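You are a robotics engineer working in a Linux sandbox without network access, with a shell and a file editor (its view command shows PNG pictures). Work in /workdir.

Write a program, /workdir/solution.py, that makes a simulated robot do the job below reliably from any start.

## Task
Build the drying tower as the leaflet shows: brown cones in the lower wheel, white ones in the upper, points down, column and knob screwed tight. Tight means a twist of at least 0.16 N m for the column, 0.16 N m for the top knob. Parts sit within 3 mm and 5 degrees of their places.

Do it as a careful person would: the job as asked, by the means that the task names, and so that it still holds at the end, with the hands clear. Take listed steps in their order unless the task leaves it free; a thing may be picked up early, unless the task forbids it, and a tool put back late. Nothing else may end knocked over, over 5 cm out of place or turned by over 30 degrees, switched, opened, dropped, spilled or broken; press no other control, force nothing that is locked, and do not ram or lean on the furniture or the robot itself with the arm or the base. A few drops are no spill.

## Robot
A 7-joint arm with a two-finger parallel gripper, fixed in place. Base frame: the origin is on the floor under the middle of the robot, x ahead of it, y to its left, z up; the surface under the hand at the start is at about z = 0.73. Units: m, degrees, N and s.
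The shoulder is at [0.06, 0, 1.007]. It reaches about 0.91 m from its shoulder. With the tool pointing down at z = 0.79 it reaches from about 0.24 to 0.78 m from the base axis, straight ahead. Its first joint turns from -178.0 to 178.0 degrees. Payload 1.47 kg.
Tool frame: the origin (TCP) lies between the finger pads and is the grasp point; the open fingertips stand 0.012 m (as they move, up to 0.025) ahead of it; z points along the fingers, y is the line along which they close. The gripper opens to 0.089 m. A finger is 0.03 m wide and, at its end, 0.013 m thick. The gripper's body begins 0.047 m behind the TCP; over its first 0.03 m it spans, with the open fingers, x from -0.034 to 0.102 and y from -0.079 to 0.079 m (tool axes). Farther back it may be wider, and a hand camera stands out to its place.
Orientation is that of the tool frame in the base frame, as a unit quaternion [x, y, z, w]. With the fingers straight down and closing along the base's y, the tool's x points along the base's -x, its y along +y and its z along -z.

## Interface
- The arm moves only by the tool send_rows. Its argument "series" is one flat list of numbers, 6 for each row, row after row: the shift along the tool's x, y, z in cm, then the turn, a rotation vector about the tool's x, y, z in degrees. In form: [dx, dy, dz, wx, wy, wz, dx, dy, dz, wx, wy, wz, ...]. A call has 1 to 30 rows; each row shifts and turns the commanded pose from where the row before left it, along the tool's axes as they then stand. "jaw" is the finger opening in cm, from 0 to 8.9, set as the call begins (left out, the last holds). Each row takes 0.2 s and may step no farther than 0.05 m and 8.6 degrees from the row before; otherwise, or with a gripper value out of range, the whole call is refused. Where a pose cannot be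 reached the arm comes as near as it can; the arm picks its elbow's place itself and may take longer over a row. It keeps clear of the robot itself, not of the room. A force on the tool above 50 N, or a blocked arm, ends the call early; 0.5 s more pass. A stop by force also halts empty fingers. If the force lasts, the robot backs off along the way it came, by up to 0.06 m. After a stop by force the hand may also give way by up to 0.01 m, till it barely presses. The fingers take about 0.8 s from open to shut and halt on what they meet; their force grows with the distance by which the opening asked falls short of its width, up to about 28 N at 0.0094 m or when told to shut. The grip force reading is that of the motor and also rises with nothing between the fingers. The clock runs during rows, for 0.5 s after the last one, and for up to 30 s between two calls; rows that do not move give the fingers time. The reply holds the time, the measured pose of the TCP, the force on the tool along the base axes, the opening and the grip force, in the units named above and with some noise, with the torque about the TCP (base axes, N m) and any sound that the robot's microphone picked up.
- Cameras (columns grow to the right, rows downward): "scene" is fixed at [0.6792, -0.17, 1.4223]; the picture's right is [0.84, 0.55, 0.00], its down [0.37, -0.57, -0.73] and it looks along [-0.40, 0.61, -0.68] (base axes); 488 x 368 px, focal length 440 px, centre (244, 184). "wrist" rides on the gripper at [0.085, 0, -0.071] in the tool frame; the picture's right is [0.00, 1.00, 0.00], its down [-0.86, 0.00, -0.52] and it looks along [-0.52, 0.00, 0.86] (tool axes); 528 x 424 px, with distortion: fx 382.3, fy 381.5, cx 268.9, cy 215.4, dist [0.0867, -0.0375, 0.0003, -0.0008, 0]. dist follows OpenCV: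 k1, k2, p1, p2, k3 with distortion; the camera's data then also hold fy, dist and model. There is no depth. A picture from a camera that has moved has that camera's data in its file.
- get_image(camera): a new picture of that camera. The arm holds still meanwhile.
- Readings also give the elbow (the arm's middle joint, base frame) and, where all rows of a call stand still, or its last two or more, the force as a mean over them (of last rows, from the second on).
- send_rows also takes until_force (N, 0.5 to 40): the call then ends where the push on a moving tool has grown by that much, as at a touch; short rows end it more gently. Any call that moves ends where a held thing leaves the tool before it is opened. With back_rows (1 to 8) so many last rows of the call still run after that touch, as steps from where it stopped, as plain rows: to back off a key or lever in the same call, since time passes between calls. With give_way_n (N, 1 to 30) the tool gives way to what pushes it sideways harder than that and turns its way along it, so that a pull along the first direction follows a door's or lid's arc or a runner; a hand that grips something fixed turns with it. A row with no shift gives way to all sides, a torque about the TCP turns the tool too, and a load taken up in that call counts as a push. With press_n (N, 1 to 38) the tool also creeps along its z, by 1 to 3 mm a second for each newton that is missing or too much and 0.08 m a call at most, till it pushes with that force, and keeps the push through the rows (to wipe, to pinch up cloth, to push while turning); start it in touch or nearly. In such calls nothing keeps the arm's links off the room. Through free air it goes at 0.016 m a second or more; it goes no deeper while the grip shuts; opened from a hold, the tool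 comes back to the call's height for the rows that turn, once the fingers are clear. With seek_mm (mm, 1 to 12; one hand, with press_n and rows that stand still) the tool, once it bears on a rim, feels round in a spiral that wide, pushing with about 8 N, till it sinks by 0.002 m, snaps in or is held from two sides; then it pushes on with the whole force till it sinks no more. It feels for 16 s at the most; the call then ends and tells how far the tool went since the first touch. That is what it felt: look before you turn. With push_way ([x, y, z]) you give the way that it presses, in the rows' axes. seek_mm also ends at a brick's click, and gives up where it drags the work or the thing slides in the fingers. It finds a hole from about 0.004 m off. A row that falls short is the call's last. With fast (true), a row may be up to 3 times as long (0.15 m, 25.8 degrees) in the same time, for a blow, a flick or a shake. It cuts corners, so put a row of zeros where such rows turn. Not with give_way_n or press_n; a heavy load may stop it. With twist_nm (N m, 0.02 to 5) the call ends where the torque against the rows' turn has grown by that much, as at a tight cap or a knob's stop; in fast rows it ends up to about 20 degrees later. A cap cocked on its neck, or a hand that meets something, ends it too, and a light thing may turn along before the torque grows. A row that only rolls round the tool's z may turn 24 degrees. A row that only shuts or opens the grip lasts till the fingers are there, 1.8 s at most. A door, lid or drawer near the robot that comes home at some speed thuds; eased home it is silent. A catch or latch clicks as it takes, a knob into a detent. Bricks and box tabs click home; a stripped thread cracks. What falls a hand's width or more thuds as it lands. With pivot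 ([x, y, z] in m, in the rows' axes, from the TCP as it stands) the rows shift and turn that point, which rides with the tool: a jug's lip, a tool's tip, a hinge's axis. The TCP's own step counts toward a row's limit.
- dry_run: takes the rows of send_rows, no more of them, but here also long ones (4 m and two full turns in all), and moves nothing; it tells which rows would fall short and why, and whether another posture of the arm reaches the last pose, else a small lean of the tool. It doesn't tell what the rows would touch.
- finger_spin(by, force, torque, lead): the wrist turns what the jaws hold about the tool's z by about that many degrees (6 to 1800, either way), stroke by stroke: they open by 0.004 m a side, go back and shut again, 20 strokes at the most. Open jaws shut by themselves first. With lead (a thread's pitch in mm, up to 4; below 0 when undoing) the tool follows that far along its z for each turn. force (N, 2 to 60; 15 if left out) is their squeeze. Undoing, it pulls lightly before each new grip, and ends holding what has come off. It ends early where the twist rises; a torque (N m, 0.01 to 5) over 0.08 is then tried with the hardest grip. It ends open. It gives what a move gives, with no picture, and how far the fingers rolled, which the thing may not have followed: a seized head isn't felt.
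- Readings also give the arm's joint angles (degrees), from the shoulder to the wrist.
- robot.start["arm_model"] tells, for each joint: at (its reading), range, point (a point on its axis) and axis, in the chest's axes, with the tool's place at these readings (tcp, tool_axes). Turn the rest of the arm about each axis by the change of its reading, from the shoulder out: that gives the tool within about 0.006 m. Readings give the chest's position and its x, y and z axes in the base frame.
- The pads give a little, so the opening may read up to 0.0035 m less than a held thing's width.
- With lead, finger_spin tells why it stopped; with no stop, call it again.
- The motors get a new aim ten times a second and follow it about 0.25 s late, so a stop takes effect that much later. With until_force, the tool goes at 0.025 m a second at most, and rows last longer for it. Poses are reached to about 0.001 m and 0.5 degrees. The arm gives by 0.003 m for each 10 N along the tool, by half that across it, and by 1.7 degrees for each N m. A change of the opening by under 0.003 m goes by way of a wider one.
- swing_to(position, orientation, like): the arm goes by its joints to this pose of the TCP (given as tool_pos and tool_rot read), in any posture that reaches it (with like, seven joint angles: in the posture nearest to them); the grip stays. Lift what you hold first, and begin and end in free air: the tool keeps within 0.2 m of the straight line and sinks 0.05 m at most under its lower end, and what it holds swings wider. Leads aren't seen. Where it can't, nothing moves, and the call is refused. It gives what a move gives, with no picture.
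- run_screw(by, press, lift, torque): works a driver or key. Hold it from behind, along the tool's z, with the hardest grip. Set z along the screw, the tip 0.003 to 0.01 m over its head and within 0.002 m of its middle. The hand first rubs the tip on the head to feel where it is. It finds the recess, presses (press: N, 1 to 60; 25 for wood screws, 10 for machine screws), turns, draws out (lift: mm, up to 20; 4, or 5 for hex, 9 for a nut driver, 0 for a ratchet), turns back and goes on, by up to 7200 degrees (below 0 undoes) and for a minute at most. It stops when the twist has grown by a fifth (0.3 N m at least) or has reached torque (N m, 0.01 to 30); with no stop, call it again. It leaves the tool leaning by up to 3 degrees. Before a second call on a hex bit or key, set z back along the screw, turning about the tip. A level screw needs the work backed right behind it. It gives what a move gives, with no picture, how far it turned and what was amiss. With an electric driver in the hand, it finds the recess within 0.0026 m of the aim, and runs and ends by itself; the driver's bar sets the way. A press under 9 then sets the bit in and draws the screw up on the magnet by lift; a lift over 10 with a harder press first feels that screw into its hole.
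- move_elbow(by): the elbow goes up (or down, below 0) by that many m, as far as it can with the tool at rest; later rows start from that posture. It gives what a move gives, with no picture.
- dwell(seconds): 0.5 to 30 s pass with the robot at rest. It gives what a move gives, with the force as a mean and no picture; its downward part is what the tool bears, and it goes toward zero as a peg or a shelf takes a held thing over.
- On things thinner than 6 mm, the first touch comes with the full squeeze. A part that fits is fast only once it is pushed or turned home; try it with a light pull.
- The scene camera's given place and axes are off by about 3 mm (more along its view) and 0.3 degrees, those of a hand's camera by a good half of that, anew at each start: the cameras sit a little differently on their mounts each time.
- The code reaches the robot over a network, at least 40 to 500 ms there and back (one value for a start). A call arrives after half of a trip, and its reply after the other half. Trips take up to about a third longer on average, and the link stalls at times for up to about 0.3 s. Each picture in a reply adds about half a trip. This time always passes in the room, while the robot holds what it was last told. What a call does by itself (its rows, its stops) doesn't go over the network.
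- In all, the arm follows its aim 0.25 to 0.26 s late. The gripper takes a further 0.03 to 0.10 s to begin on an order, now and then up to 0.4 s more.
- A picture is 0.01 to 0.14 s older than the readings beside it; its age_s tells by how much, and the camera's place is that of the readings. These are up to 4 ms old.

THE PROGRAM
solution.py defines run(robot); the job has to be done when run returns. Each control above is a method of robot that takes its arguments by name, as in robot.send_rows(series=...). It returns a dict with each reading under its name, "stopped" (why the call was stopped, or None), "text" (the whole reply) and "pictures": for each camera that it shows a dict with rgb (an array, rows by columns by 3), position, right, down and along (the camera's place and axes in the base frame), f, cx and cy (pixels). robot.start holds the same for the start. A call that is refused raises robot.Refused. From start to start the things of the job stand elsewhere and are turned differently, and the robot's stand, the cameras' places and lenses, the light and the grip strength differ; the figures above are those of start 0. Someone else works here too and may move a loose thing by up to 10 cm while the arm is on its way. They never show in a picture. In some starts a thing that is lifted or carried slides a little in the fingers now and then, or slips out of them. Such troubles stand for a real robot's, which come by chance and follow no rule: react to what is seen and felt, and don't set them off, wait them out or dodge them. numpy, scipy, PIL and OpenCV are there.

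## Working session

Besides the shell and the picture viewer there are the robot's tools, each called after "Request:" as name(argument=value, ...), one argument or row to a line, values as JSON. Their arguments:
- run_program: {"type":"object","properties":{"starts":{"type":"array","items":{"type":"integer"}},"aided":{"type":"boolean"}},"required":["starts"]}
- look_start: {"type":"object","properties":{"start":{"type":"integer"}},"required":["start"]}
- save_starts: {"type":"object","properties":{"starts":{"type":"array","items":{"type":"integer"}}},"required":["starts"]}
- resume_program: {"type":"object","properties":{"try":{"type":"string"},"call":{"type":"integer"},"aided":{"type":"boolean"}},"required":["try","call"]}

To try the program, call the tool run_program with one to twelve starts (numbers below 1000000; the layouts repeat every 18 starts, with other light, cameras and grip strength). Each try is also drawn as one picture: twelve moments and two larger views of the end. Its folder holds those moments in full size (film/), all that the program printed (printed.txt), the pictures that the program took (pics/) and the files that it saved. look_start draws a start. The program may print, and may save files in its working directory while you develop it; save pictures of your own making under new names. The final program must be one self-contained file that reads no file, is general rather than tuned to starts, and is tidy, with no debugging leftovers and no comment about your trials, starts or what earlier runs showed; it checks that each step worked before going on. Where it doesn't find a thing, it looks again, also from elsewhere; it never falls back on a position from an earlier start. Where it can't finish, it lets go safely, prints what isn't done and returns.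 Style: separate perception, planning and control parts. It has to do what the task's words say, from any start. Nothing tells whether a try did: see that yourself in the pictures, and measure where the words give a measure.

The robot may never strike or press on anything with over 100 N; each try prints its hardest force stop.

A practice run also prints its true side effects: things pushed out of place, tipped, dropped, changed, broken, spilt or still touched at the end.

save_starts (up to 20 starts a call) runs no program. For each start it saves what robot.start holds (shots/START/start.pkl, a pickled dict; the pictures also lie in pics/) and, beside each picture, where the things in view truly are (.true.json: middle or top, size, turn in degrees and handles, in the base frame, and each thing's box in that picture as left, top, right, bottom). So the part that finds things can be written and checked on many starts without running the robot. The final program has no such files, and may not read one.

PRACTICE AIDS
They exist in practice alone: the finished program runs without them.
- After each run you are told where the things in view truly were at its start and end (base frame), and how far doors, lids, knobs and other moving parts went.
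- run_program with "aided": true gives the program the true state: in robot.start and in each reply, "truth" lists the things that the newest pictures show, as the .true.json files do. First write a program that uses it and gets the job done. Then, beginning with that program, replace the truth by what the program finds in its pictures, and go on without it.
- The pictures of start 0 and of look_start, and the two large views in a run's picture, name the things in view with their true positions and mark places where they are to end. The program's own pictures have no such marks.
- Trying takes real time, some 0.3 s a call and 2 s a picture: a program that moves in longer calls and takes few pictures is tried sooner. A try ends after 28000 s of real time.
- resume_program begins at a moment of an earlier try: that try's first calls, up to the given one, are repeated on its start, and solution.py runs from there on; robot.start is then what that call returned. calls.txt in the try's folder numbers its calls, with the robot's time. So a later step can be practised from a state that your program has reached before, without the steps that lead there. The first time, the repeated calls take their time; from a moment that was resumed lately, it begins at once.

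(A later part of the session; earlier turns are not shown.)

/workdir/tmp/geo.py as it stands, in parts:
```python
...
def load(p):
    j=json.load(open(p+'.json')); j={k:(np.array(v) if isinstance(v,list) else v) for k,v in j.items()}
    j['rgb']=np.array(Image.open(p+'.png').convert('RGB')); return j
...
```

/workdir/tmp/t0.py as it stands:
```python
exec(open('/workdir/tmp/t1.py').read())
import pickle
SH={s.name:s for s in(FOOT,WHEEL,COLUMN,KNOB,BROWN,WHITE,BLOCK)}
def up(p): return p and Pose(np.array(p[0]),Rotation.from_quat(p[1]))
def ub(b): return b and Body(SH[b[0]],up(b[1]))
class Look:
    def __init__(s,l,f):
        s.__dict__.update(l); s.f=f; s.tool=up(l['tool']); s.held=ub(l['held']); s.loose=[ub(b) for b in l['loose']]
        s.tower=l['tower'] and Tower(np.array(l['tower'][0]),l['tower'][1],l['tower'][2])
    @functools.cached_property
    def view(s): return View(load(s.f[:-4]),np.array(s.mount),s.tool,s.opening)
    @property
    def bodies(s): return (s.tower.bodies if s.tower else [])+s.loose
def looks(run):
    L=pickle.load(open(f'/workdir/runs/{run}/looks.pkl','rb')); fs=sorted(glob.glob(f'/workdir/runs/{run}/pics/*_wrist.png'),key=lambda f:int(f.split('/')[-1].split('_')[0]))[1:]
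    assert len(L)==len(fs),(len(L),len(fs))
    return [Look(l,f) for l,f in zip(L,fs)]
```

```bash
cd /workdir && cat tmp/why.py | head -50; cat tmp/st.py; sed -n 86,104p runs/051_start155/dev.log | cut -c1-200
```

```text
exec(open('/workdir/tmp/tight.py').read().split("if __name__")[0])
def state(run,shape,which=-1):
    """Scene at the last close look for this shape."""
    L=looks(run); S=scene_of(run)
    idx=[i for i,l in enumerate(L) if l.tag[-1]=='inspect' and 'look_for' in l.tag]
    groups=[idx[k:k+4] for k in range(0,len(idx),4)]
    g=groups[which]; l=L[g[-1]]; V=[L[i].view for i in g]
    S.tower,S.loose=l.tower,l.loose
    t=[t for t in l.truth if t['name']=={'knob':'top knob'}.get(shape.name,shape.name) and t['centre'][2]<.75][0]
    sv=[x.view for x in L if x.tag[-1]=='survey'][-4:]
    S.surroundings=Surroundings(TableMap(sv,S.tint),S.bodies)
    b,sure=find_fallen(V,S.tint,Body(shape,Pose(at_height(t['centre'],TABLE))),S.bodies)
    S.loose.append(b); S.surroundings=Surroundings(S.surroundings.table,S.bodies)
    return S,b,V,t
if __name__=='__main__':
  out={}; ims=[]
  for s,sh in ((150,WHITE),(151,KNOB),(152,BROWN),(153,BROWN),(154,COLUMN)):
    S,b,V,t=state(f'050_start{s}',sh); blk=next(x for x in S.loose if x.shape is BLOCK)
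    P=Planner(S.bodies,S.surroundings)
    loc=blk.pose.inverse()
    print(s,'ends in block frame',loc.apply(b.point(0))*1e3,loc.apply(b.point(sh.height))*1e3,'true mid',loc.apply(t['centre'])*1e3,'gap',blk.distance(b.pose.apply(sh.skin)).min()*1e3,'pushes',len(list(P.pushes(b))),'room',S.surroundings.room_at(b.middle),flush=True)
    ims+=[draw(v,[b,blk],size=100,s=2) for v in V]
    out[s]=(S.tower.position,S.tower.holes,S.tower.yaws,[(x.shape.name,(x.position,x.pose.rotation.as_quat())) for x in S.loose])
  sheet(ims,4); pickle.dump(out,open('/workdir/tmp/states050.pkl','wb'))
exec(open('/workdir/tmp/tight.py').read().rsplit("if __name__",1)[0])
ST=pickle.load(open('/workdir/tmp/states050.pkl','rb'))
def st(s):
    p,h,y,loose,sur=ST[s]; S=Scene(); S.tower=Tower(p,h,y); S.loose=[ub(b) for b in loose]
    S.surroundings=Surroundings.__new__(Surroundings); S.surroundings.__dict__.update(sur)
    S.surroundings.table=TableMap.__new__(TableMap); S.surroundings.table.cells=sur['table']
    return S,S.loose[-1],next(x for x in S.loose if x.shape is BLOCK)
  PUSH brown cone(0.54@59 z5) lean 88 r=0.508 roll=45 pitch=0 turn=90 way-axis=-169 L=0.07
#246 t=676.1 cpu=170 push  J=[67, 6, -14, 113, 2, 62, 128]
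#253 t=728.1 cpu=173 look_for brown cone(0.59@55 z5) lean 88 J=[61, 16, 4, 117, -1, 46, -44]
  fallen brown cone(0.58@55 z5) lean 88 share 0.87 err [-1.9  0.   0.6] lean 87.8/88
  PUSHED free
#264 t=757.7 cpu=197 take brown cone(0.58@55 z5) lean 88 r=0.594 roll=-46 pitch=0 J=[85, 18, -40, 101, 13, 65, 121]
  locate brown cone share 0.92 moved [-0.2  0.1  0. ] 0.0 err [-2.1  0.1  0.6] lean 87.8/88
  locate brown cone share 0.83 moved [0.7 0.4 0. ] 0.0 err [-1.5  0.5  0.6] lean 87.8/88
#274 t=792.9 cpu=199 set_down 24 seats lean 90 J=[68, 38, -18, 96, 15, 48, 37]
  held brown cone at [17.5 -0.  24. ] same o=0.0084 err [-1.7 -0.4 -0.1] lean 89.8/90
  lowered high=-3.4 r=0.585 roll=-78 pitch=2 off [ 0.2 -1.   0. ]
#281 t=808.5 cpu=201 look_for brown cone(0.58@81 z8) lean 90 J=[94, 34, -18, 100, 11, 47, 71]
  fallen brown cone(0.58@81 z5) lean 88 share 0.92 err [-1.3 -0.6 -0.3] lean 87.6/88
#297 t=835.0 cpu=214 take brown cone(0.58@81 z5) lean 88 r=0.575 roll=96 pitch=-10 J=[63, 22, 22, 103, -10, 57, -126]
  locate brown cone share 0.95 moved [0.2 0.2 0. ] 0.0 err [-1.1 -0.4 -0.3] lean 87.6/88
  locate brown cone share 0.89 moved [ 0.8 -0.1  0. ] 0.0 err [-0.3 -0.5 -0.3] lean 87.6/88
#307 t=865.3 cpu=215 mount brown cone J=[75, 34, 13, 102, -24, 46, -77]
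#311 !!! SETBACK the part slipped in the fingers
#311 t=888.6 cpu=227 recover  J=[102, 16, -34, 134, -12, 17, 47]
```

```bash
cd /workdir && sed -n 1,350p src/p3_map.py
```

```text
def tints(view):
    """Redness, blueness and lightness of each pixel, as logarithms."""
    red, green, blue = np.moveaxis(np.log(view.image + 4), 2, 0)
    return red - green, blue - green, (red + green + blue) / 3


def table_tint(views):
    """Redness and blueness of the bare table: the commonest warm tint in the pictures."""
    red, blue, light = np.concatenate([np.reshape(tints(v), (3, -1))[:, ::7] for v in views], axis=1)
    warm = (red - blue > 0.15) & (light > np.median(light) - 0.2)
    tint = np.median(red[warm]), np.median(blue[warm])
    for _ in range(3):
        near = warm & (np.hypot(red - tint[0], blue - tint[1]) < 0.1)
        tint = np.median(red[near]), np.median(blue[near])
    return tint


def above(value, limit, softness):
    return np.clip(0.5 + (value - limit) / (2 * softness), 0, 1)


def disc_kernel(radius):
    return cv2.getStructuringElement(cv2.MORPH_ELLIPSE, (2 * int(np.clip(radius, 1, 80)) + 1,) * 2)


def broad(mask, radius, rim):
    """The parts of a mask that can hold a disc of this radius, with a rim around them; in pixels."""
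    core = cv2.distanceTransform(mask.astype(np.uint8), cv2.DIST_L2, 5) > radius
    return cv2.distanceTransform((~core).astype(np.uint8), cv2.DIST_L2, 5) < radius + rim


def local_mean(value, weight, default, size=91):
    """The weighted mean around each pixel; it tends to the default where there is little weight."""
    return (cv2.blur(value * weight, (size, size)) + 0.05 * default) / (cv2.blur(weight, (size, size)) + 0.05)


def materials(view, tint):
    """How much each pixel looks like each material. The view keeps this for the tint asked last."""
    if tint not in view.materials:
        view.materials = {tint: classify(view, tint)}
    return view.materials[tint]


def classify(view, tint):
    """Judges the material of each pixel against the table around it."""
    red, blue, light = tints(view)
    glare = (view.image[..., 0] > 248) & (blue < tint[1] + 0.14)
    yellowness = (tint[1] - blue) * glare
    glare &= broad(glare, 7, 10)
    red, blue = (red - tint[0]) * ~glare, (blue - tint[1]) * ~glare
    wooden = above(-np.hypot(red / 0.08, blue / 0.1), -1.2, 0.3) * view.clear
    light = light - np.average(light, weights=wooden + 1e-3)
    for size in (301, 151, 91):
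        light = light - local_mean(light, wooden, 0.0, size)
        wooden *= above(light, -0.25, 0.1)
    wooden *= ~glare
    red, blue = (value - np.clip(local_mean(value, wooden, 0.0), -0.05, 0.05) * ~glare for value in (red, blue))
    wooden = above(-np.hypot(red / 0.08, blue / 0.1), -1, 0.3)
    colourless = above(red, -0.27, 0.04) * above(-blue, -0.48, 0.05)
    neutral = above(blue - red, 0.17, 0.07) * colourless
    found = {
        "table": wooden * above(light, -0.75, 0.15),
        "blue": above(blue, 0.5, 0.06),
        "green": above(-red, 0.25, 0.04) * above(-blue, -0.3, 0.06),
        "black": neutral * above(-light, 0.62, 0.15),
        "pale": neutral * above(light, -0.62, 0.15),
        "white": above(blue - red, 0.1, 0.06) * colourless,
        "dark wood": above(red, 0.02, 0.03) * above(-light, 0.4, 0.1),
        "brown": above(np.maximum(red - blue + 0.25 * np.clip(light, -0.8, 0), 2.8 * yellowness), 0.19, 0.05),
    }
    return {name: (value * view.clear).astype(np.float32) for name, value in found.items()}


def table_reaches(views, angle):
    """Whether the views show bare table in this direction from the robot."""
    points = at_height(SHOULDER, TABLE) + np.outer(np.arange(0.4, 0.9, 0.01), heading(angle))
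    tint = table_tint(views)
    return np.max([sample(materials(view, tint)["table"], view.project(points)) for view in views], axis=0).sum() > 5


class TableMap:
    """Several views of the table, merged on a level grid around the robot."""

    CELL, SPAN, VIEW_SPAN = 0.003, 0.95, 0.45

    def __init__(self, views, tint):
        self.views = views
        self.materials = [materials(view, tint) for view in views]
        eyes = np.array([view.eye[:2] for view in views])
        low = np.maximum(eyes.min(axis=0) - self.VIEW_SPAN, SHOULDER - self.SPAN)
        high = np.minimum(eyes.max(axis=0) + self.VIEW_SPAN, SHOULDER + self.SPAN)
        self.cells = np.stack(np.meshgrid(*(np.arange(a, b, self.CELL) for a, b in zip(low, high))), axis=-1)
        self.pixels = {}

    def index(self, points):
        """Row and column of the cells under these points."""
        cell = np.round((points[..., :2] - self.cells[0, 0]) / self.CELL).astype(int)
        cell = np.clip(cell, 0, np.array(self.cells.shape[1::-1]) - 1)
        return cell[..., 1], cell[..., 0]

    def layers(self, material, height):
        """For each view: the material and the visibility on a plane this high over the table."""
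        if height not in self.pixels:
            plane = np.dstack([self.cells, np.full(self.cells.shape[:2], TABLE + height)])
            self.pixels[height] = [view.project(plane).astype(np.float32) for view in self.views]
        return [(sample(found[material], pixels), sample(view.clear, pixels))
                for view, found, pixels in zip(self.views, self.materials, self.pixels[height])]

    def share(self, material, height, kernel):
        """The material's share under the kernel at each cell; it fades where little was seen."""
        amount, seen = np.sum(self.layers(material, height), axis=0)
        kernel = kernel.astype(np.float32) / kernel.sum()
        return cv2.filter2D(amount, -1, kernel) / np.maximum(cv2.filter2D(seen, -1, kernel), 0.7)

    def stencil(self, radius):
        ticks = np.arange(-int(radius / self.CELL), int(radius / self.CELL) + 1) * self.CELL
        return np.meshgrid(ticks, ticks)

    def ring(self, material, height, inner, outer):
        distance = np.hypot(*self.stencil(outer))
        return self.share(material, height, (distance >= inner) & (distance <= outer))

    def peaks(self, score, least, apart):
        """Places on the table where the score peaks, the best first."""
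        score, places = score.copy(), []
        while score.max() > least and len(places) < 8:
            row, column = np.unravel_index(score.argmax(), score.shape)
            places.append((at_height(self.cells[row, column], TABLE), float(score.max())))
            cv2.circle(score, (int(column), int(row)), int(apart / self.CELL), 0, -1)
        return places

    def candidates(self, shape, lift=0.0):
        """Places where the colours suggest that this part stands upright, this high over the table."""
        if shape is FOOT:
            score = self.ring("green", 0.01, 0.025, 0.07) - self.ring("green", 0.01, 0.073, 0.085)
        elif shape is WHEEL:
            score = self.ring("blue", lift + DISC, 0.022, 0.06) - self.ring("blue", lift + DISC, 0.066, 0.075)
        elif shape is KNOB:
            score = self.ring("black", 0.015, 0, 0.015) * self.ring("table", 0.0, 0.027, 0.04) ** 2
        else:
            metal = self.ring("pale", lift + 0.062, 0, 0.012) + self.ring("pale", lift + 0.107, 0, 0.005)
            around = sum(self.ring(material, lift + 0.062, 0.022, 0.04) for material in ("table", "blue", "green"))
            score = metal / 2 * np.minimum(around, 1) ** 2
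        return self.peaks(score, 0.2, max(shape.radius, 0.02))

    def block(self):
        """The pose in which the carrying block best covers the dark wood, and how well."""
        wood, seen = np.sum(self.layers("dark wood", BLOCK.height), axis=0)
        rough = self.ring("dark wood", BLOCK.height, 0, 0.07) * self.ring("table", 0.0, 0.11, 0.14)
        best = (None, 0.0)
        x, y = self.stencil(BLOCK.radius + 0.02)
        for place, _ in self.peaks(rough, 0.1, 0.12):
            row, column = self.index(place)
            size = len(x) // 2 + 25
            window = np.s_[max(row - size, 0):row + size, max(column - size, 0):column + size]
            for yaw in range(0, 180, 3):
                along, across = (np.abs(x * h[0] + y * h[1]) for h in (heading(yaw), heading(yaw + 90)))
                beyond = np.maximum(along - BLOCK.half[0], across - BLOCK.half[1])
                kernel = (beyond < 0) * 1.0 - ((beyond > 0.003) & (beyond < 0.02))
                score = cv2.filter2D((wood / np.maximum(seen, 1))[window], -1, kernel / (beyond < 0).sum())
                if score.max() > best[1]:
                    cell = self.cells[window][np.unravel_index(score.argmax(), score.shape)]
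                    best = (Pose(at_height(cell, TABLE), about_z(yaw)), float(score.max()))
        return best

    def bare(self):
        """The cells where some view shows the table, and the cells that any view shows."""
        table, seen = np.max(self.layers("table", 0.0), axis=0)
        return cv2.medianBlur((table > 0.5).astype(np.uint8), 5) > 0, seen > 0.5


def colour_share(views, tint, cone, others):
    """How much of the cone's visible flank has its colour."""
    values = []
    for view in views:
        points = cone.pose.apply(np.outer(np.linspace(0.1, 0.85, 16) * cone.shape.height, UP))
        points = points[in_sight(view, points, others)]
        if len(points):
            colour = materials(view, tint)["brown" if cone.shape is BROWN else "white"]
            values += list(sample(colour, view.project(points)))
    return float(np.mean(values)) if len(values) >= 4 else 0.0


def spin_to_holes(views, wheel, others=()):
    """The wheel turned so that its holes, open or filled, match the spots of other colour in the pictures."""
    trials = [wheel.spun(angle) for angle in range(0, int(HOLE_STEP), 3)]
    middles = np.array([trial.pose.apply(WHEEL_HOLES) for trial in trials]).reshape(-1, 3)
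    oddness, count = np.zeros(len(trials)), np.zeros(len(trials))
    for view in views:
        seen = in_sight(view, middles, others).reshape(len(trials), -1)
        colours = np.log(sample(view.image, view.project(middles)) + 4).reshape(*seen.shape, 3)
        if seen.any():
            change = colours - np.median(colours[seen], axis=0)
            darker, warmer = -change.mean(axis=-1), change[..., 0] - change[..., 2]
            oddness += (np.minimum(np.maximum(darker, warmer), 0.6) * seen).sum(axis=1)
            count += seen.sum(axis=1)
    return trials[int(np.argmax(oddness / (count + 1)))]


def ends_swapped(views, knob, others):
    """Whether the knob's bore, a dark spot amid one end, shows where this pose has its top."""
    darkness = []
    for height in (-0.0005, KNOB.height + 0.0005):
        points = knob.pose.apply(np.vstack([circle(0.0015, height, 6), circle(0.007, height, 6)]))
        lights = [np.log(sample(view.image, view.project(points)).sum(axis=1) + 12) for view in views
                  if in_sight(view, points, [knob, *others]).all()
                  and abs(unit(view.eye - points[0]) @ knob.pose.axis) > 0.3]
        darkness.append(np.mean([np.median(light[6:]) - light[:6].mean() for light in lights] or [0.2]))
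    return darkness[1] > darkness[0]


def hub_missing(views, wheel, others):
    """Whether the views show the disc's blue where this pose has the top of the wheel's grey hub."""
    blueness = []
    for ring in (circle(0.011, WHEEL.height + 0.0005, 12), circle(0.035, DISC + 0.0005, 12)):
        points = wheel.pose.apply(ring)
        colours = np.log(np.vstack([sample(view.image, view.project(points))[in_sight(view, points, [wheel, *others])]
                                    for view in views]) + 4)
        blueness.append(np.median(colours[:, 2] - colours[:, 0]) if len(colours) > 5 else 0.0)
    return blueness[0] > max(blueness[1] - 0.3, 0.3)


def turned_over(wheel):
    """The wheel with its disc in the same place, and its hub on the other side."""
    return Body.along(WHEEL, wheel.point(DISC - WHEEL.height / 2), -wheel.pose.axis)


def slide_along(views, body, others):
    """The body moved along its axis to where the views confirm most of its edges."""
    trials = [Body(body.shape, body.pose.shifted(body.pose.axis * body.shape.height * share))
              for share in np.linspace(-0.4, 0.4, 23)]
    return max(trials, key=lambda trial: fit(views, trial, SLIDE * 0.05, others, reaches=(2,))[1])


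def locate(views, body, others=(), extent=0.8):
    """Finds a body near its pose. Returns it and the share of its edges that were confirmed."""
    body = search(views, body, SLIDE, extent, others)
    if body.shape is WHEEL:
        body = spin_to_holes(views, fit(views, body, SLIDE, others)[0], others)
    body, share = fit(views, body, SLIDE_AND_SPIN if body.shape in (WHEEL, BLOCK) else SLIDE, others)
    upside_down = body.shape is KNOB and body.pose.lean < 4 and ends_swapped(views, body, others)
    return body, 0.0 if upside_down else share


def besides(bodies, body):
    return [other for other in bodies if other is not body]


def follow_tower(views, tower, others, extent=0.4):
    """The tower as the views show it near its last place, and the share of its top's edges confirmed."""
    others = [*others, *(body for body in tower.bodies if body not in tower.top)]
    top = Body(Group(tower.top), tower.disc.pose)
    trials = [search(views, top, ways, size, others) for ways, size in ((SLIDE_AND_SPIN[2:], 0.6), (SLIDE, extent))]
    top, share = max((fit(views, trial, SLIDE_AND_SPIN, others) for trial in trials), key=lambda result: result[1])
    if tower.disc.shape is WHEEL:
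        spun = spin_to_holes(views, top, others)
        if abs(wrap(spun.pose.yaw - top.pose.yaw, HOLE_STEP)) > 3:
            rivals = [(top, share), *(fit(views, spun.spun(k * HOLE_STEP), SLIDE_AND_SPIN, others) for k in range(5))]
            doubts = [np.sqrt(abs(wrap(rival.pose.yaw - top.pose.yaw))) / 80 for rival, _ in rivals]
            top, share = rivals[np.argmax(np.array([share for _, share in rivals]) - doubts)]
        tower = tower.turned(tower.level, top.pose.yaw)
    if level_distance(top.position, tower.position) > 0.0015:
        tower = replace(tower, position=at_height(top.position, TABLE))
    return tower, share


def held_pose(view, held, others):
    """The held body in the tool frame: as it was, unless the picture clearly shows it elsewhere.

    It may have slid up or down, or swung about the pads if it is held aslant.
    A slide shows too little on a cone, and on the knob unless it is a long one.
    """
    body, pad = Body(held.shape, view.tool * held.pose), view.tool.apply(0.017 * UP)
    if held.shape is WHEEL:
        seen, _ = fit([view], body, SLIDE_AND_SPIN * [[0.1], [0.1], [1.0]], others, reaches=(9, 6, 4, 2))
        turn = seen.pose.yaw - body.pose.yaw
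        held, body = held.spun(turn), body.spun(turn)
    slide, swing = np.append(UP, np.zeros(3)), np.append(np.zeros(3), view.tool.rotation.apply([0.0, 1.0, 0.0]))
    _, before = fit([view], body, np.array([0.0002 * slide]), others, pad, (2,))
    if held.shape not in CONES:
        body = search([view], body, np.array([0.01 * slide]), 1.0, others)
    ways = [slide * (0.0002 if held.shape in CONES else 0.003), swing * (0.002 if held.pose.lean > 165 else 0.03)]
    body, share = fit([view], body, np.array(ways), others, pad)
    seen = Body(held.shape, view.tool.inverse() * body.pose)
    telling = held.shape is not KNOB or np.linalg.norm(seen.position - held.position) > 0.0035
    return seen if telling and share > max(before + 0.06, 0.3) else held


def seated_pose(views, body, others):
    """A mounted body as the views show it: it may ride high or lean.

    A cone's height shows too little to search for, and its lean only from several sides.
    """
    if body.shape not in CONES:
        body = search(views, body, ANY_WAY[[2]], 1.2, others)
    elif len(views) > 1:
        body = search(views, body, ANY_WAY[3:5], 0.5, others)
    return fit(views, body, ANY_WAY[2:5] * 0.3, others)


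def in_place(views, body, bodies):
    """Whether the views show a mounted body upright and all the way down. A cone must not lean on its hole's rim."""
    seen, share = seated_pose(views, body, besides(bodies, body))
    upright = seen.pose.lean < (2.6 if body.shape in CONES else 5.0)
    return share > 0.35 and abs(seen.position[2] - body.position[2]) < 0.0035 and upright


def find_upright(table, shape, count, others):
    """Up to so many parts of this shape that stand on the table clear of the others, surest first."""
    found = []
    for place, colour in table.candidates(shape) if count else []:
        if all(other.distance(place + 0.002 * UP) > shape.radius - 0.008 for other in others):
            body, edges = locate(table.views, Body(shape, Pose(place)), others)
            if colour * edges > 0.2:
                found.append((colour * edges, body))
    best = []
    for _, body in sorted(found, key=lambda item: -item[0]):
        if all(level_distance(body.position, other.position) > 1.5 * shape.radius for other in best):
            best.append(body)
    return best[:count]


def find_cones(views, tint, poses, others):
    """The cones that stand in any of these poses, the surest first."""
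    found = []
    for pose in poses:
        around = [*others, *(Body(WHITE, other) for other in poses if other is not pose)]
        share, shape = max(((colour_share(views, tint, Body(shape, pose), around), shape) for shape in CONES),
                           key=lambda option: option[0])
        found.append((share, Body(shape, pose)))
    return [cone for share, cone in sorted(found, key=lambda option: -option[0]) if share > 0.45]


def find_tower(table, tower):
    """The tower, at its last place or elsewhere on the table; None if it is not found."""
    lift = tower.disc.position[2] - TABLE if tower else 0.0
    trials = [replace(tower, position=place) if tower else Tower(place)
              for place, _ in table.candidates(tower.disc.shape if tower else FOOT, lift)[:3]]
    best = (0.3, None)
    for trial in [tower] * bool(tower) + trials:
        trial, share = follow_tower(table.views, trial, [], 0.8)
        if share > best[0] + 0.1:
            best = (share, trial)
    return best[1]


MATERIALS = {WHEEL: "blue", COLUMN: "pale", KNOB: "black", BROWN: "brown", WHITE: "pale"}
```

```bash
cd /workdir && sed -n 350,682p src/p3_map.py; sed -n 11,18p runs/051_start155/dev.log | cut -c1-200
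```

```text
def depth_map(view, bodies):
    """For each pixel, the distance to the nearest of the bodies; far where there is none."""
    depth = np.full(view.clear.shape, 9.0, np.float32)
    for body in bodies:
        points = body.pose.apply(body.shape.skin)
        points = points[sample(np.ones_like(depth), view.project(points)) > 0.99]
        if len(points):
            distances, own = np.linalg.norm(points - view.eye, axis=1), np.full_like(depth, 9.0)
            np.minimum.at(own, tuple(view.project(points).astype(int).T[::-1]), distances)
            depth = np.minimum(depth, cv2.erode(own, disc_kernel(0.005 * view.focal[0] / np.median(distances))))
    return depth


class Cloud:
    """The evidence for a part's material in each cell of the space around a place.

    A view speaks for a cell or against it, unless a known body hides the cell
    or the material shows there anyway: on a known body, or on something too large.
    """

    HEIGHT = 0.23

    def __init__(self, views, tint, shape, bodies, place, span, cell):
        self.shape, self.cell = shape, cell
        self.corner = at_height(place - span, TABLE - cell / 2)
        ticks = [np.arange(0, size, cell) for size in (2 * span, 2 * span, self.HEIGHT)]
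        self.cells = self.corner + np.stack(np.meshgrid(*ticks, indexing="ij"), axis=-1)
        alike = [body for body in bodies if MATERIALS.get(body.shape) == MATERIALS[shape]]
        votes, voters = np.zeros((2, *self.cells.shape[:3]), np.float32)
        for view in views:
            found, depths = materials(view, tint), depth_map(view, bodies)
            scale = view.focal[0] / np.linalg.norm(view.eye - place)
            size = (shape.radius + 0.005) * scale
            foreign = broad((cv2.blur(found["table"], (3, 3)) < 0.5) & (depths > 5), 1.2 * size, 0.5 * size)
            telling = view.clear * (depth_map(view, alike) > 5) * ~foreign
            material = cv2.morphologyEx(found[MATERIALS[shape]], cv2.MORPH_CLOSE, disc_kernel(0.003 * scale))
            for k, layer in enumerate(self.cells):
                pixels, distances = view.project(layer), np.linalg.norm(layer - view.eye, axis=-1)
                seen = sample(telling, pixels) * (distances < sample(depths, pixels) + 0.006)
                votes[k] += seen * (sample(material, pixels) - 0.6) / 0.4
                voters[k] += seen
        evidence = votes / (np.maximum(voters, 3) + 1)
        self.evidence = np.pad(evidence[1:-1, 1:-1, 1:-1], 1, constant_values=-0.5)
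        self.gaps = self.cells[..., 2] - TABLE
        for body in bodies:
            low, high = (self.index(body.middle + k * (body.shape.radius + 0.05)) for k in (-1, 1))
            box = tuple(slice(a, b + 1) for a, b in zip(low, high))
            self.gaps[box] = np.minimum(self.gaps[box], body.distance(self.cells[box]))
        self.evidence[self.gaps < 0] = -1
        self.evidence[self.gaps > max(shape.height, 2 * shape.radius)] = -1

    def index(self, points):
        cell = np.round((points - self.corner) / self.cell).astype(int)
        return tuple(np.moveaxis(np.clip(cell, 0, np.array(self.cells.shape[:3]) - 1), -1, 0))

    def support(self, middles, axes, doubt=1.0):
        """The mean evidence inside the part, less if it hovers, for poses given by its middle and its axis.

        The doubt is the weight of the evidence against it.
        """
        skin = self.shape.skin[::len(self.shape.skin) // 50 + 1]
        core = (skin - self.shape.height / 2 * UP) * [0.7, 0.7, 0.9]
        across = unit(np.cross(axes, [0.6, 0.8, 1e-3]))
        cells = self.index(middles[..., None, :] + core @ np.stack([across, np.cross(axes, across), axes], axis=-2))
        evidence, hovering = self.evidence[cells], np.maximum(self.gaps[cells].min(axis=-1) - 0.008, 0)
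        return np.maximum(evidence, doubt * evidence).mean(axis=-1) - 20 * doubt * hovering

    def guesses(self, count):
        """Unlike poses in which the part holds the most evidence, each with that evidence; the best first."""
        dice = np.random.default_rng(0)
        smooth = gaussian_filter(np.maximum(self.evidence, 0), self.shape.radius / self.cell / 2)
        tops = smooth == maximum_filter(smooth, 3)
        middles = np.repeat(self.cells[tops][np.argsort(-smooth[tops])[:70]], 3, axis=0)
        choices = unit(dice.normal(size=(len(middles), 300, 3)))
        rows = np.arange(len(middles))
        axes = choices[rows, [self.support(middle, ways, 0.0).argmax() for middle, ways in zip(middles, choices)]]
        for size, doubt in zip(np.geomspace(1.0, 0.1, 16), np.linspace(0, 1, 16) ** 2):
            steps = dice.normal(size=(len(rows), 40, 7)) * size * (np.arange(40) > 0)[:, None]
            trial_middles = (middles[:, None] + steps[..., :1] * axes[:, None] * self.shape.height / 4
                             + 0.003 * steps[..., 1:4])
            trial_axes = unit(axes[:, None] + 0.12 * steps[..., 4:])
            values = self.support(trial_middles, trial_axes, doubt)
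            middles, axes = (trials[rows, values.argmax(axis=1)] for trials in (trial_middles, trial_axes))
        found = []
        for value, middle, axis in sorted(zip(values.max(axis=1), middles, axes), key=lambda item: -item[0]):
            if all(np.linalg.norm(middle - other.middle) > 0.02 or abs(axis @ other.pose.axis) < 0.97
                   for _, other in found):
                found.append((float(value), Body.along(self.shape, middle, axis)))
        return found[:count]


def settled(body):
    """The body set straight if it nearly stands on an end, and on the table if it nearly touches it."""
    if not 4 < body.pose.lean < 176:
        turn = np.cross(body.pose.axis, np.sign(body.pose.axis[2]) * UP)
        body = Body(body.shape, nudged(body.pose, np.append(np.zeros(3), turn), body.middle))
    gap = body.pose.apply(body.shape.skin)[:, 2].min() - TABLE
    return Body(body.shape, body.pose.shifted(-gap * UP)) if gap < 0.0035 else body


def is_new(body, known):
    """Whether a body is not one of the known ones seen anew."""
    if body.shape is WHEEL:
        return all(np.linalg.norm(other.middle - body.middle) > 0.036 for other in known if other.shape is WHEEL)
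    return all(other.distance(body.middle) > -0.001 for other in known)


def rough_poses(views, tint, shape, bodies, place, span):
    """Rough poses of a part within this span of a place, each with its evidence.

    A wheel is broad, and a standing column mirrors the table: these are sought on the map.
    """
    found, table = [], TableMap(views, tint)
    if shape is not WHEEL:
        found = Cloud(views, tint, shape, bodies, place, span, 0.0015 + span / 110).guesses(5)
    for lift in {WHEEL: (0.0, 0.015, 0.035, 0.06, 0.09, 0.125), COLUMN: (0.0, 0.03, 0.045, 0.065)}.get(shape, ()):
        found += [(evidence, Body(shape, Pose(spot + lift * UP)))
                  for spot, evidence in table.candidates(shape, lift)[:3] if level_distance(spot, place) < 1.4 * span]
    return [(evidence, body) for evidence, body in found if evidence > 0.11 and is_new(body, bodies)]


def wheel_on_edge(views, tint, place, others):
    """A wheel that is stood on its edge near a place, and moved until its disc covers most of the unexplained blue."""
    gains = [((materials(view, tint)["blue"] - 0.5) * view.clear * (depth_map(view, others) > 5))[::3, ::3]
             for view in views]
    rims = np.vstack([circle(WHEEL.radius, height, 20) for height in (0.0, DISC)])

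    def posed(values):
        axis = unit(heading(22.5 * values[0]) + 0.3 * values[1] * UP)
        return Body.along(WHEEL, at_height(place, TABLE + WHEEL.radius) + 0.02 * values[2:], axis)

    def loss(values):
        points = posed(values).pose.apply(rims)
        hulls = (cv2.convexHull((view.project(points) / 3).astype(np.int32)) for view in views)
        return -sum(gain[cv2.fillConvexPoly(np.zeros(gain.shape, np.uint8), hull, 1) > 0].sum()
                    for gain, hull in zip(gains, hulls))

    simplices = (np.eye(6, 5) + [turn, 0, 0, 0, 0] for turn in (0, 2, 4, 6))
    results = (minimize(loss, simplex[-1], method="Nelder-Mead", options={"initial_simplex": simplex, "maxfev": 300})
               for simplex in simplices)
    return posed(min(results, key=lambda result: result.fun).x)


def variants(body):
    """The poses that are easily taken for this rough one."""
    shape, axis = body.shape, body.pose.axis
    if shape is KNOB:
        return [Body.along(shape, body.middle, way) for way in (UP, *map(heading, range(0, 180, 30)))]
    if body.pose.lean == 0:
        return [body]
    if shape is WHEEL:
        return [body, turned_over(body)]
    found = [body]
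    if abs(axis[2]) < 0.4 and body.middle[2] < TABLE + 0.03:
        found.append(Body.along(shape, at_height(body.middle, TABLE + 0.85 * shape.radius), heading(bearing(axis))))
    if abs(axis[2]) > 0.95 and body.middle[2] < TABLE + 0.08:
        found.append(Body(shape, Pose(at_height(body.middle, TABLE))))
    return found + [other.flipped() for other in found]


def refine(views, body, others):
    """Fits a part to the views from a rough pose. Returns it and how sure that is.

    Two views have to confirm it, and it should not reach into the block, which hides the edges that do not fit.
    """
    shape = body.shape
    reaches = {WHEEL: (16, 12, 8, 6, 4), COLUMN: (9, 6, 4)}.get(shape, (6, 4))
    body, _ = fit(views, body, ANY_WAY * 0.5, others, body.middle, reaches)
    if shape is WHEEL and hub_missing(views, body, others):
        body, _ = fit(views, turned_over(body), ANY_WAY * 0.5, others, body.middle, reaches)
    elif shape is WHEEL:
        body = spin_to_holes(views, body, others)
    elif shape is not KNOB:
        body = slide_along(views, body, others)
    elif ends_swapped(views, body, others):
        body = body.flipped()
    body, share = fit(views, body, ANY_WAY * 0.5, others, body.middle)
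    singly = sorted(fit([view], body, SLIDE * 0.01, others, reaches=(2,))[1] for view in views)
    skin = body.pose.apply(shape.skin)
    overlap = max([0.0, *(-0.002 - other.distance(skin).min() for other in others if other.shape is BLOCK)])
    return body, (min(share, 1.2 * singly[-2]) - 40 * overlap) * is_new(body, others)


def find_fallen(views, tint, guess, bodies):
    """The part near where it is guessed to be, in any pose, from close views; and how sure that is."""
    seeds = [guess, *(body for _, body in rough_poses(views, tint, guess.shape, bodies, guess.middle, 0.11))]
    if guess.shape is WHEEL:
        seeds.append(wheel_on_edge(views, tint, guess.middle, bodies))
    best = max((refine(views, body, bodies) for seed in seeds for body in variants(seed)), key=lambda result: result[1])
    if guess.shape in CONES:
        best = max(best, refine(views, best[0].flipped(), bodies), key=lambda result: result[1])
    return settled(best[0]), best[1]


def hints(views, scene, shape, centres):
    """Rough poses around the centres in which views from above suggest a missing part, the likeliest first."""
    slots = [slot for slot in scene.slots if shape in CONES and is_new(Body(shape, slot), scene.bodies)]
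    found = [(1.0, cone) for cone in find_cones(views, scene.tint, slots, scene.bodies) if cone.shape is shape]
    for centre in centres:
        nearest = sorted(views, key=lambda view: level_distance(view.eye, centre))[:5]
        found += rough_poses(nearest, scene.tint, shape, scene.bodies, at_height(centre, TABLE + 0.05), 0.28)
    guesses = []
    for _, body in sorted(found, key=lambda guess: -guess[0]):
        apart = all(level_distance(body.middle, other.middle) > 0.05 for other in guesses)
        if apart and scene.surroundings.admits(body):
            guesses.append(body)
    return guesses[:3]


class Surroundings:
    """What the table map tells beyond the known bodies: free room, the front edge, tall things."""

    TALL, LEAN = 0.28, 0.35

    def __init__(self, table, bodies):
        self.table = table
        bare, seen = table.bare()
        floor = np.dstack([table.cells, np.full(bare.shape, TABLE + 0.008)])
        known = np.zeros_like(bare)
        for body in bodies:
            near = np.abs(table.cells - body.middle[:2]).max(axis=-1) < body.shape.radius + body.shape.height / 2
            known[near] |= np.minimum(body.distance(floor[near]), body.distance(floor[near] + 0.012 * UP)) < 0.008
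        self.room = cv2.distanceTransform((bare | known).astype(np.uint8), cv2.DIST_L2, 5) * table.CELL
        unknown = cv2.morphologyEx((seen & ~bare & ~known).astype(np.uint8), cv2.MORPH_OPEN, np.ones((11, 11)))
        self.foreign = cv2.dilate(unknown, disc_kernel(2)) > 0
        radii = np.arange(0.15, table.SPAN, 0.01)
        rays = at_height(SHOULDER, TABLE) + circle(1.0, 0.0, 480)[:, None] * radii[:, None]
        inside = np.all((rays[..., :2] > table.cells[0, 0]) & (rays[..., :2] < table.cells[-1, -1]), axis=-1)
        past_edge = np.cumsum((bare | known)[table.index(rays)] & inside, axis=1) > 2
        tall = past_edge & inside & (unknown[table.index(rays)] > 0)
        points = []
        for height in np.arange(0.0, self.TALL, 0.02):
            solid = (tall & np.roll(tall, int(height * self.LEAN / 0.01), axis=1)).astype(np.uint8)
            points.append(rays[solid > cv2.erode(solid, np.ones((3, 3)))] + height * UP)
        self.tall = np.vstack(points)

    def admits(self, body):
        """Whether a body lies over the table within the arm's reach, and is not just the edge of something else."""
        edge = body.shape in CONES and self.foreign[self.table.index(body.middle)]
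        over_table = self.room_at(body.middle + circle(0.08, 0.0, 12)).max() > 0.01
        return reach_of(body.middle) < 0.85 and over_table and not edge

    def room_at(self, points):
        """How far the table reaches around these points, apart from the known bodies on it."""
        return self.room[self.table.index(points)]


class Scene:
    """What is known of the table: the tower, the loose parts, the block and the surroundings."""

    def __init__(self):
        self.tower, self.loose, self.tint, self.surroundings = None, [], None, None

    @property
    def bodies(self):
        return (self.tower.bodies if self.tower else []) + self.loose

    @property
    def missing(self):
        """The shapes of the parts that are neither mounted nor found, in the leaflet's order."""
        shapes = [step.shape for step in STEPS[self.tower.done if self.tower else 0:]]
        for body in self.loose:
            if body.shape in shapes:
                shapes.remove(body.shape)
        return shapes

    @property
    def slots(self):
        return [block.pose * Pose(slot) for block in self.loose if block.shape is BLOCK for slot in BLOCK_SLOTS]

    def add(self, body):
        """Takes note of a part if one like it is missing, and tells so. A cone in a slot gets that slot's pose."""
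        for slot in self.slots if body.shape in CONES and body.pose.lean < 10 else []:
            if level_distance(slot.position, body.position) < 0.005 and body.position[2] < slot.position[2] + 0.012:
                body = Body(body.shape, slot)
        new = body.shape in self.missing and is_new(body, self.loose)
        if new:
            self.loose.append(body)
        return new

    def remove(self, body):
        """Forgets a loose part, or a cone in the uppermost wheel."""
        if body in self.loose:
            self.loose.remove(body)
        else:
            self.tower = self.tower.without(body)

    def stands_ready(self, body):
        """Whether a loose part stands as the kit has it: a cone in a slot, any other upright on the table."""
        in_slot = any(np.allclose(slot.position, body.position, atol=0.004) for slot in self.slots)
        return body.pose.lean < 4 and (in_slot if body.shape in CONES else body.position[2] < TABLE + 0.004)

    def follow_block(self, table):
        """Finds the carrying block, and moves the cones in its slots along with it. Returns block and cones."""
        pose, score = table.block()
        kept = [body for body in self.loose if body.shape is BLOCK]
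        kept += [body for body in self.loose if body.shape in CONES and self.stands_ready(body)]
        if score < 0.4:
            return kept
        block, _ = locate(table.views, Body(BLOCK, pose))
        if not kept:
            self.loose.append(block)
            return [block]
        shift = block.spun(180 * (abs(wrap(block.pose.yaw - kept[0].pose.yaw)) > 90)).pose * kept[0].pose.inverse()
        for body in kept:
            body.pose = shift * body.pose
        return kept

    def survey(self, views, untouched):
        """Updates the scene from views from above, and tells whether they show the tower.

        Parts that are still where they were are kept. While the kit is untouched, all parts stand upright.
        """
        self.tint = table_tint(views)
        table = TableMap(views, self.tint)
        tower = find_tower(table, self.tower)
        self.tower = tower or self.tower
        kept = self.follow_block(table)
        for body in [body for body in self.loose if body not in kept]:
            seen, share = locate(views, body, besides(self.bodies, body), 0.4)
            if share > 0.4:
                kept.append(seen)
        self.loose = kept
        if untouched:
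            for cone in find_cones(views, self.tint, self.slots, kept[:1]):
                self.add(cone)
            for shape in (WHEEL, KNOB, COLUMN):
                for body in find_upright(table, shape, self.missing.count(shape), self.bodies):
                    self.add(body)
        self.surroundings = Surroundings(table, self.bodies)
        return bool(tower)
#48 !!! SETBACK the wheel is not where it was
#50 t=116.5 cpu=29 recover  J=[90, 46, -7, 73, -20, 39, 50]
#50 t=116.5 cpu=29 survey    J=[90, 46, -7, 73, -20, 39, 50]
  surveyed True 3 carry(0.61@29 z0) wheel(0.57@77 z0) knob(0.71@61 z0) colum(0.65@73 z0) foot(0.48@54 z0) missing ['wheel']
  hints cpu=34 wheel(0.84@75 z20) lean 0 wheel(0.56@76 z55) lean 0 wheel(0.54@71 z110) lean 0
#58 t=130.2 cpu=34 look_for wheel(0.84@75 z20) lean 0 J=[20, -14, -2, 105, -1, 58, 1]
  fallen wheel(0.84@75 z20) lean 0 share 0.83 err [-1.1 -0.1  0. ] lean 0.0/0 yaw -0.1
#75 t=181.2 cpu=49 take wheel(0.57@77 z20) lean 0 r=0.567 roll=15 pitch=0 J=[75, 54, -6, 48, 5, 78, 130]
```

```bash
cd /workdir && cat tmp/tight.py | head -40; ls shots | head -30; python - <<'E'
import json,glob,numpy as np,collections
R=collections.defaultdict(list)
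for s in range(18):
    for f in glob.glob(f'/workdir/shots/{s}/pics/*scene*.true.json'):
        T=json.load(open(f)); T=T if isinstance(T,list) else T.get('things',T)
        d=collections.defaultdict(list)
        for t in T:
            c=t.get('centre') or t.get('middle'); d[t['name']].append(round(float(np.hypot(c[0]-.06,c[1])),2))
        print(s,{k:(min(v),max(v)) if len(v)>1 else v[0] for k,v in d.items()})
E
```

```text
exec(open('/workdir/tmp/t0.py').read())
import os
if os.environ.get('PATCH'): exec(open(os.environ['PATCH']).read())
def scene_of(run):
    L=looks(run); V=[l.view for l in L if l.tag[-1]=='survey'][:4]
    first=next(l for l in L if l.tag[-1]=='confirm')
    for v in V: v.remount(np.array(first.mount))
    S=Scene(); S.tint=table_tint(V); S.tower=first.tower; S.loose=first.loose
    S.surroundings=Surroundings(TableMap(V,S.tint),S.bodies)
    return S
def staged(S,done,rng):
    holes=[];cb=list(rng.permutation(5));cw=list(rng.permutation(5))
    T=Scene(); T.tint=S.tint; T.surroundings=S.surroundings; T.loose=list(S.loose)
    for k in range(done+1):
        sh=STEPS[k].shape
        if k<done: holes.append(int(cb.pop()) if sh is BROWN else int(cw.pop()) if sh is WHITE else None)
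        T.loose.remove(max((b for b in T.loose if b.shape is sh),key=lambda b:reach_of(b.position)))
    y=azimuth(S.tower.position)
    T.tower=Tower(S.tower.position,tuple(holes),(y,y))
    return T
def case(S,seed):
    rng=np.random.default_rng(seed)
    done=int(rng.choice([1,3,6,8,8,10,13])); sh=STEPS[done].shape; T=staged(S,done,rng)
    tgt=T.tower.bodies[0] if rng.random()<.65 else next(b for b in T.loose if b.shape is BLOCK)
    solid=np.vstack([b.pose.apply(b.shape.skin) for b in T.bodies])
    for _ in range(50):
        a=rng.random()*360; tang=rng.random()<.6
        if sh is KNOB: axis=[UP,-UP,heading(rng.random()*360)][rng.integers(3)]
        else:
            d=a+90 if tgt.shape is FOOT else tgt.pose.yaw+(0 if abs(np.sin(np.radians(a-tgt.pose.yaw)))>.44 else 90)
            axis=heading(d+180*rng.integers(2)+rng.normal()*10 if tang else rng.random()*360)
            if sh in CONES: axis=unit(axis+0.0357*UP)
        gap=rng.uniform(-.001,.006)
        for r in np.arange(.2,.05,-.001):
            b=Body.along(sh,at_height(tgt.position+r*heading(a),TABLE+.05),axis)
            b=Body(sh,b.pose.shifted(-(b.pose.apply(sh.skin)[:,2].min()-TABLE)*UP))
            if tgt.distance(b.pose.apply(sh.skin)).min()<gap: break
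        if b.distance(solid).min()>-.002 and T.surroundings.room_at(b.middle)>.01: break
    T.loose.append(b)
    return T,b,tgt,wrap(a-azimuth(tgt.position))
0
1
10
11
12
13
14
15
16
17
2
3
4
5
6
7
8
9
0 {'tower foot': 0.4, 'cone wheel': (0.63, 0.66), 'brown cone': (0.48, 0.52), 'white cone': (0.52, 0.57), 'column': 0.63, 'top knob': 0.56, 'carrying block': 0.52}
1 {'tower foot': 0.54, 'cone wheel': (0.48, 0.75), 'brown cone': (0.52, 0.62), 'white cone': (0.56, 0.66), 'column': 0.66, 'top knob': 0.37}
2 {'tower foot': 0.56, 'cone wheel': 0.54, 'brown cone': (0.5, 0.52), 'white cone': (0.55, 0.56), 'top knob': 0.71, 'carrying block': 0.53}
3 {'tower foot': 0.41, 'cone wheel': (0.58, 0.77), 'brown cone': (0.47, 0.5), 'white cone': (0.51, 0.55), 'column': 0.64, 'top knob': 0.61, 'carrying block': 0.5}
4 {'tower foot': 0.6, 'cone wheel': (0.6, 0.71), 'brown cone': (0.55, 0.65), 'white cone': (0.59, 0.69), 'column': 0.74, 'top knob': 0.57, 'carrying block': 0.62}
5 {'tower foot': 0.59, 'cone wheel': (0.5, 0.7), 'brown cone': (0.43, 0.51), 'white cone': (0.47, 0.54), 'column': 0.67, 'top knob': 0.74, 'carrying block': 0.48}
6 {'tower foot': 0.48, 'cone wheel': (0.5, 0.82), 'brown cone': (0.61, 0.63), 'white cone': (0.65, 0.68), 'column': 0.59, 'top knob': 0.64, 'carrying block': 0.64}
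7 {'tower foot': 0.34, 'cone wheel': (0.58, 0.69), 'brown cone': (0.51, 0.56), 'white cone': (0.55, 0.6), 'column': 0.66, 'top knob': 0.43}
8 {'tower foot': 0.53, 'cone wheel': (0.39, 0.67), 'brown cone': (0.55, 0.6), 'white cone': (0.59, 0.64), 'column': 0.51, 'top knob': 0.62, 'carrying block': 0.59}
9 {'tower foot': 0.39, 'cone wheel': (0.45, 0.6), 'brown cone': (0.43, 0.44), 'white cone': (0.48, 0.48), 'column': 0.61, 'top knob': 0.44, 'carrying block': 0.45}
10 {'tower foot': 0.58, 'cone wheel': (0.4, 0.7), 'brown cone': (0.42, 0.46), 'white cone': (0.46, 0.5), 'column': 0.6, 'top knob': 0.46}
11 {'tower foot': 0.48, 'cone wheel': (0.57, 0.81), 'brown cone': (0.59, 0.6), 'white cone': (0.64, 0.64), 'column': 0.65, 'top knob': 0.71}
12 {'tower foot': 0.53, 'cone wheel': (0.54, 0.68), 'brown cone': (0.44, 0.49), 'white cone': (0.49, 0.53), 'column': 0.6, 'top knob': 0.33}
13 {'tower foot': 0.48, 'cone wheel': (0.42, 0.62), 'brown cone': (0.39, 0.49), 'white cone': (0.43, 0.52), 'column': 0.55, 'top knob': 0.36, 'carrying block': 0.46}
14 {'tower foot': 0.53, 'cone wheel': (0.57, 0.74), 'brown cone': (0.56, 0.58), 'white cone': (0.61, 0.62), 'column': 0.78, 'top knob': 0.42, 'carrying block': 0.59}
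15 {'tower foot': 0.4, 'cone wheel': (0.48, 0.71), 'brown cone': (0.55, 0.56), 'white cone': (0.6, 0.61), 'column': 0.72, 'top knob': 0.67, 'carrying block': 0.57}
16 {'tower foot': 0.28, 'cone wheel': (0.44, 0.6), 'brown cone': (0.41, 0.46), 'white cone': (0.46, 0.5), 'column': 0.49, 'top knob': 0.53}
17 {'tower foot': 0.57, 'cone wheel': (0.59, 0.78), 'brown cone': (0.46, 0.52), 'white cone': (0.5, 0.56), 'column': 0.66, 'top knob': 0.69, 'carrying block': 0.51}
```

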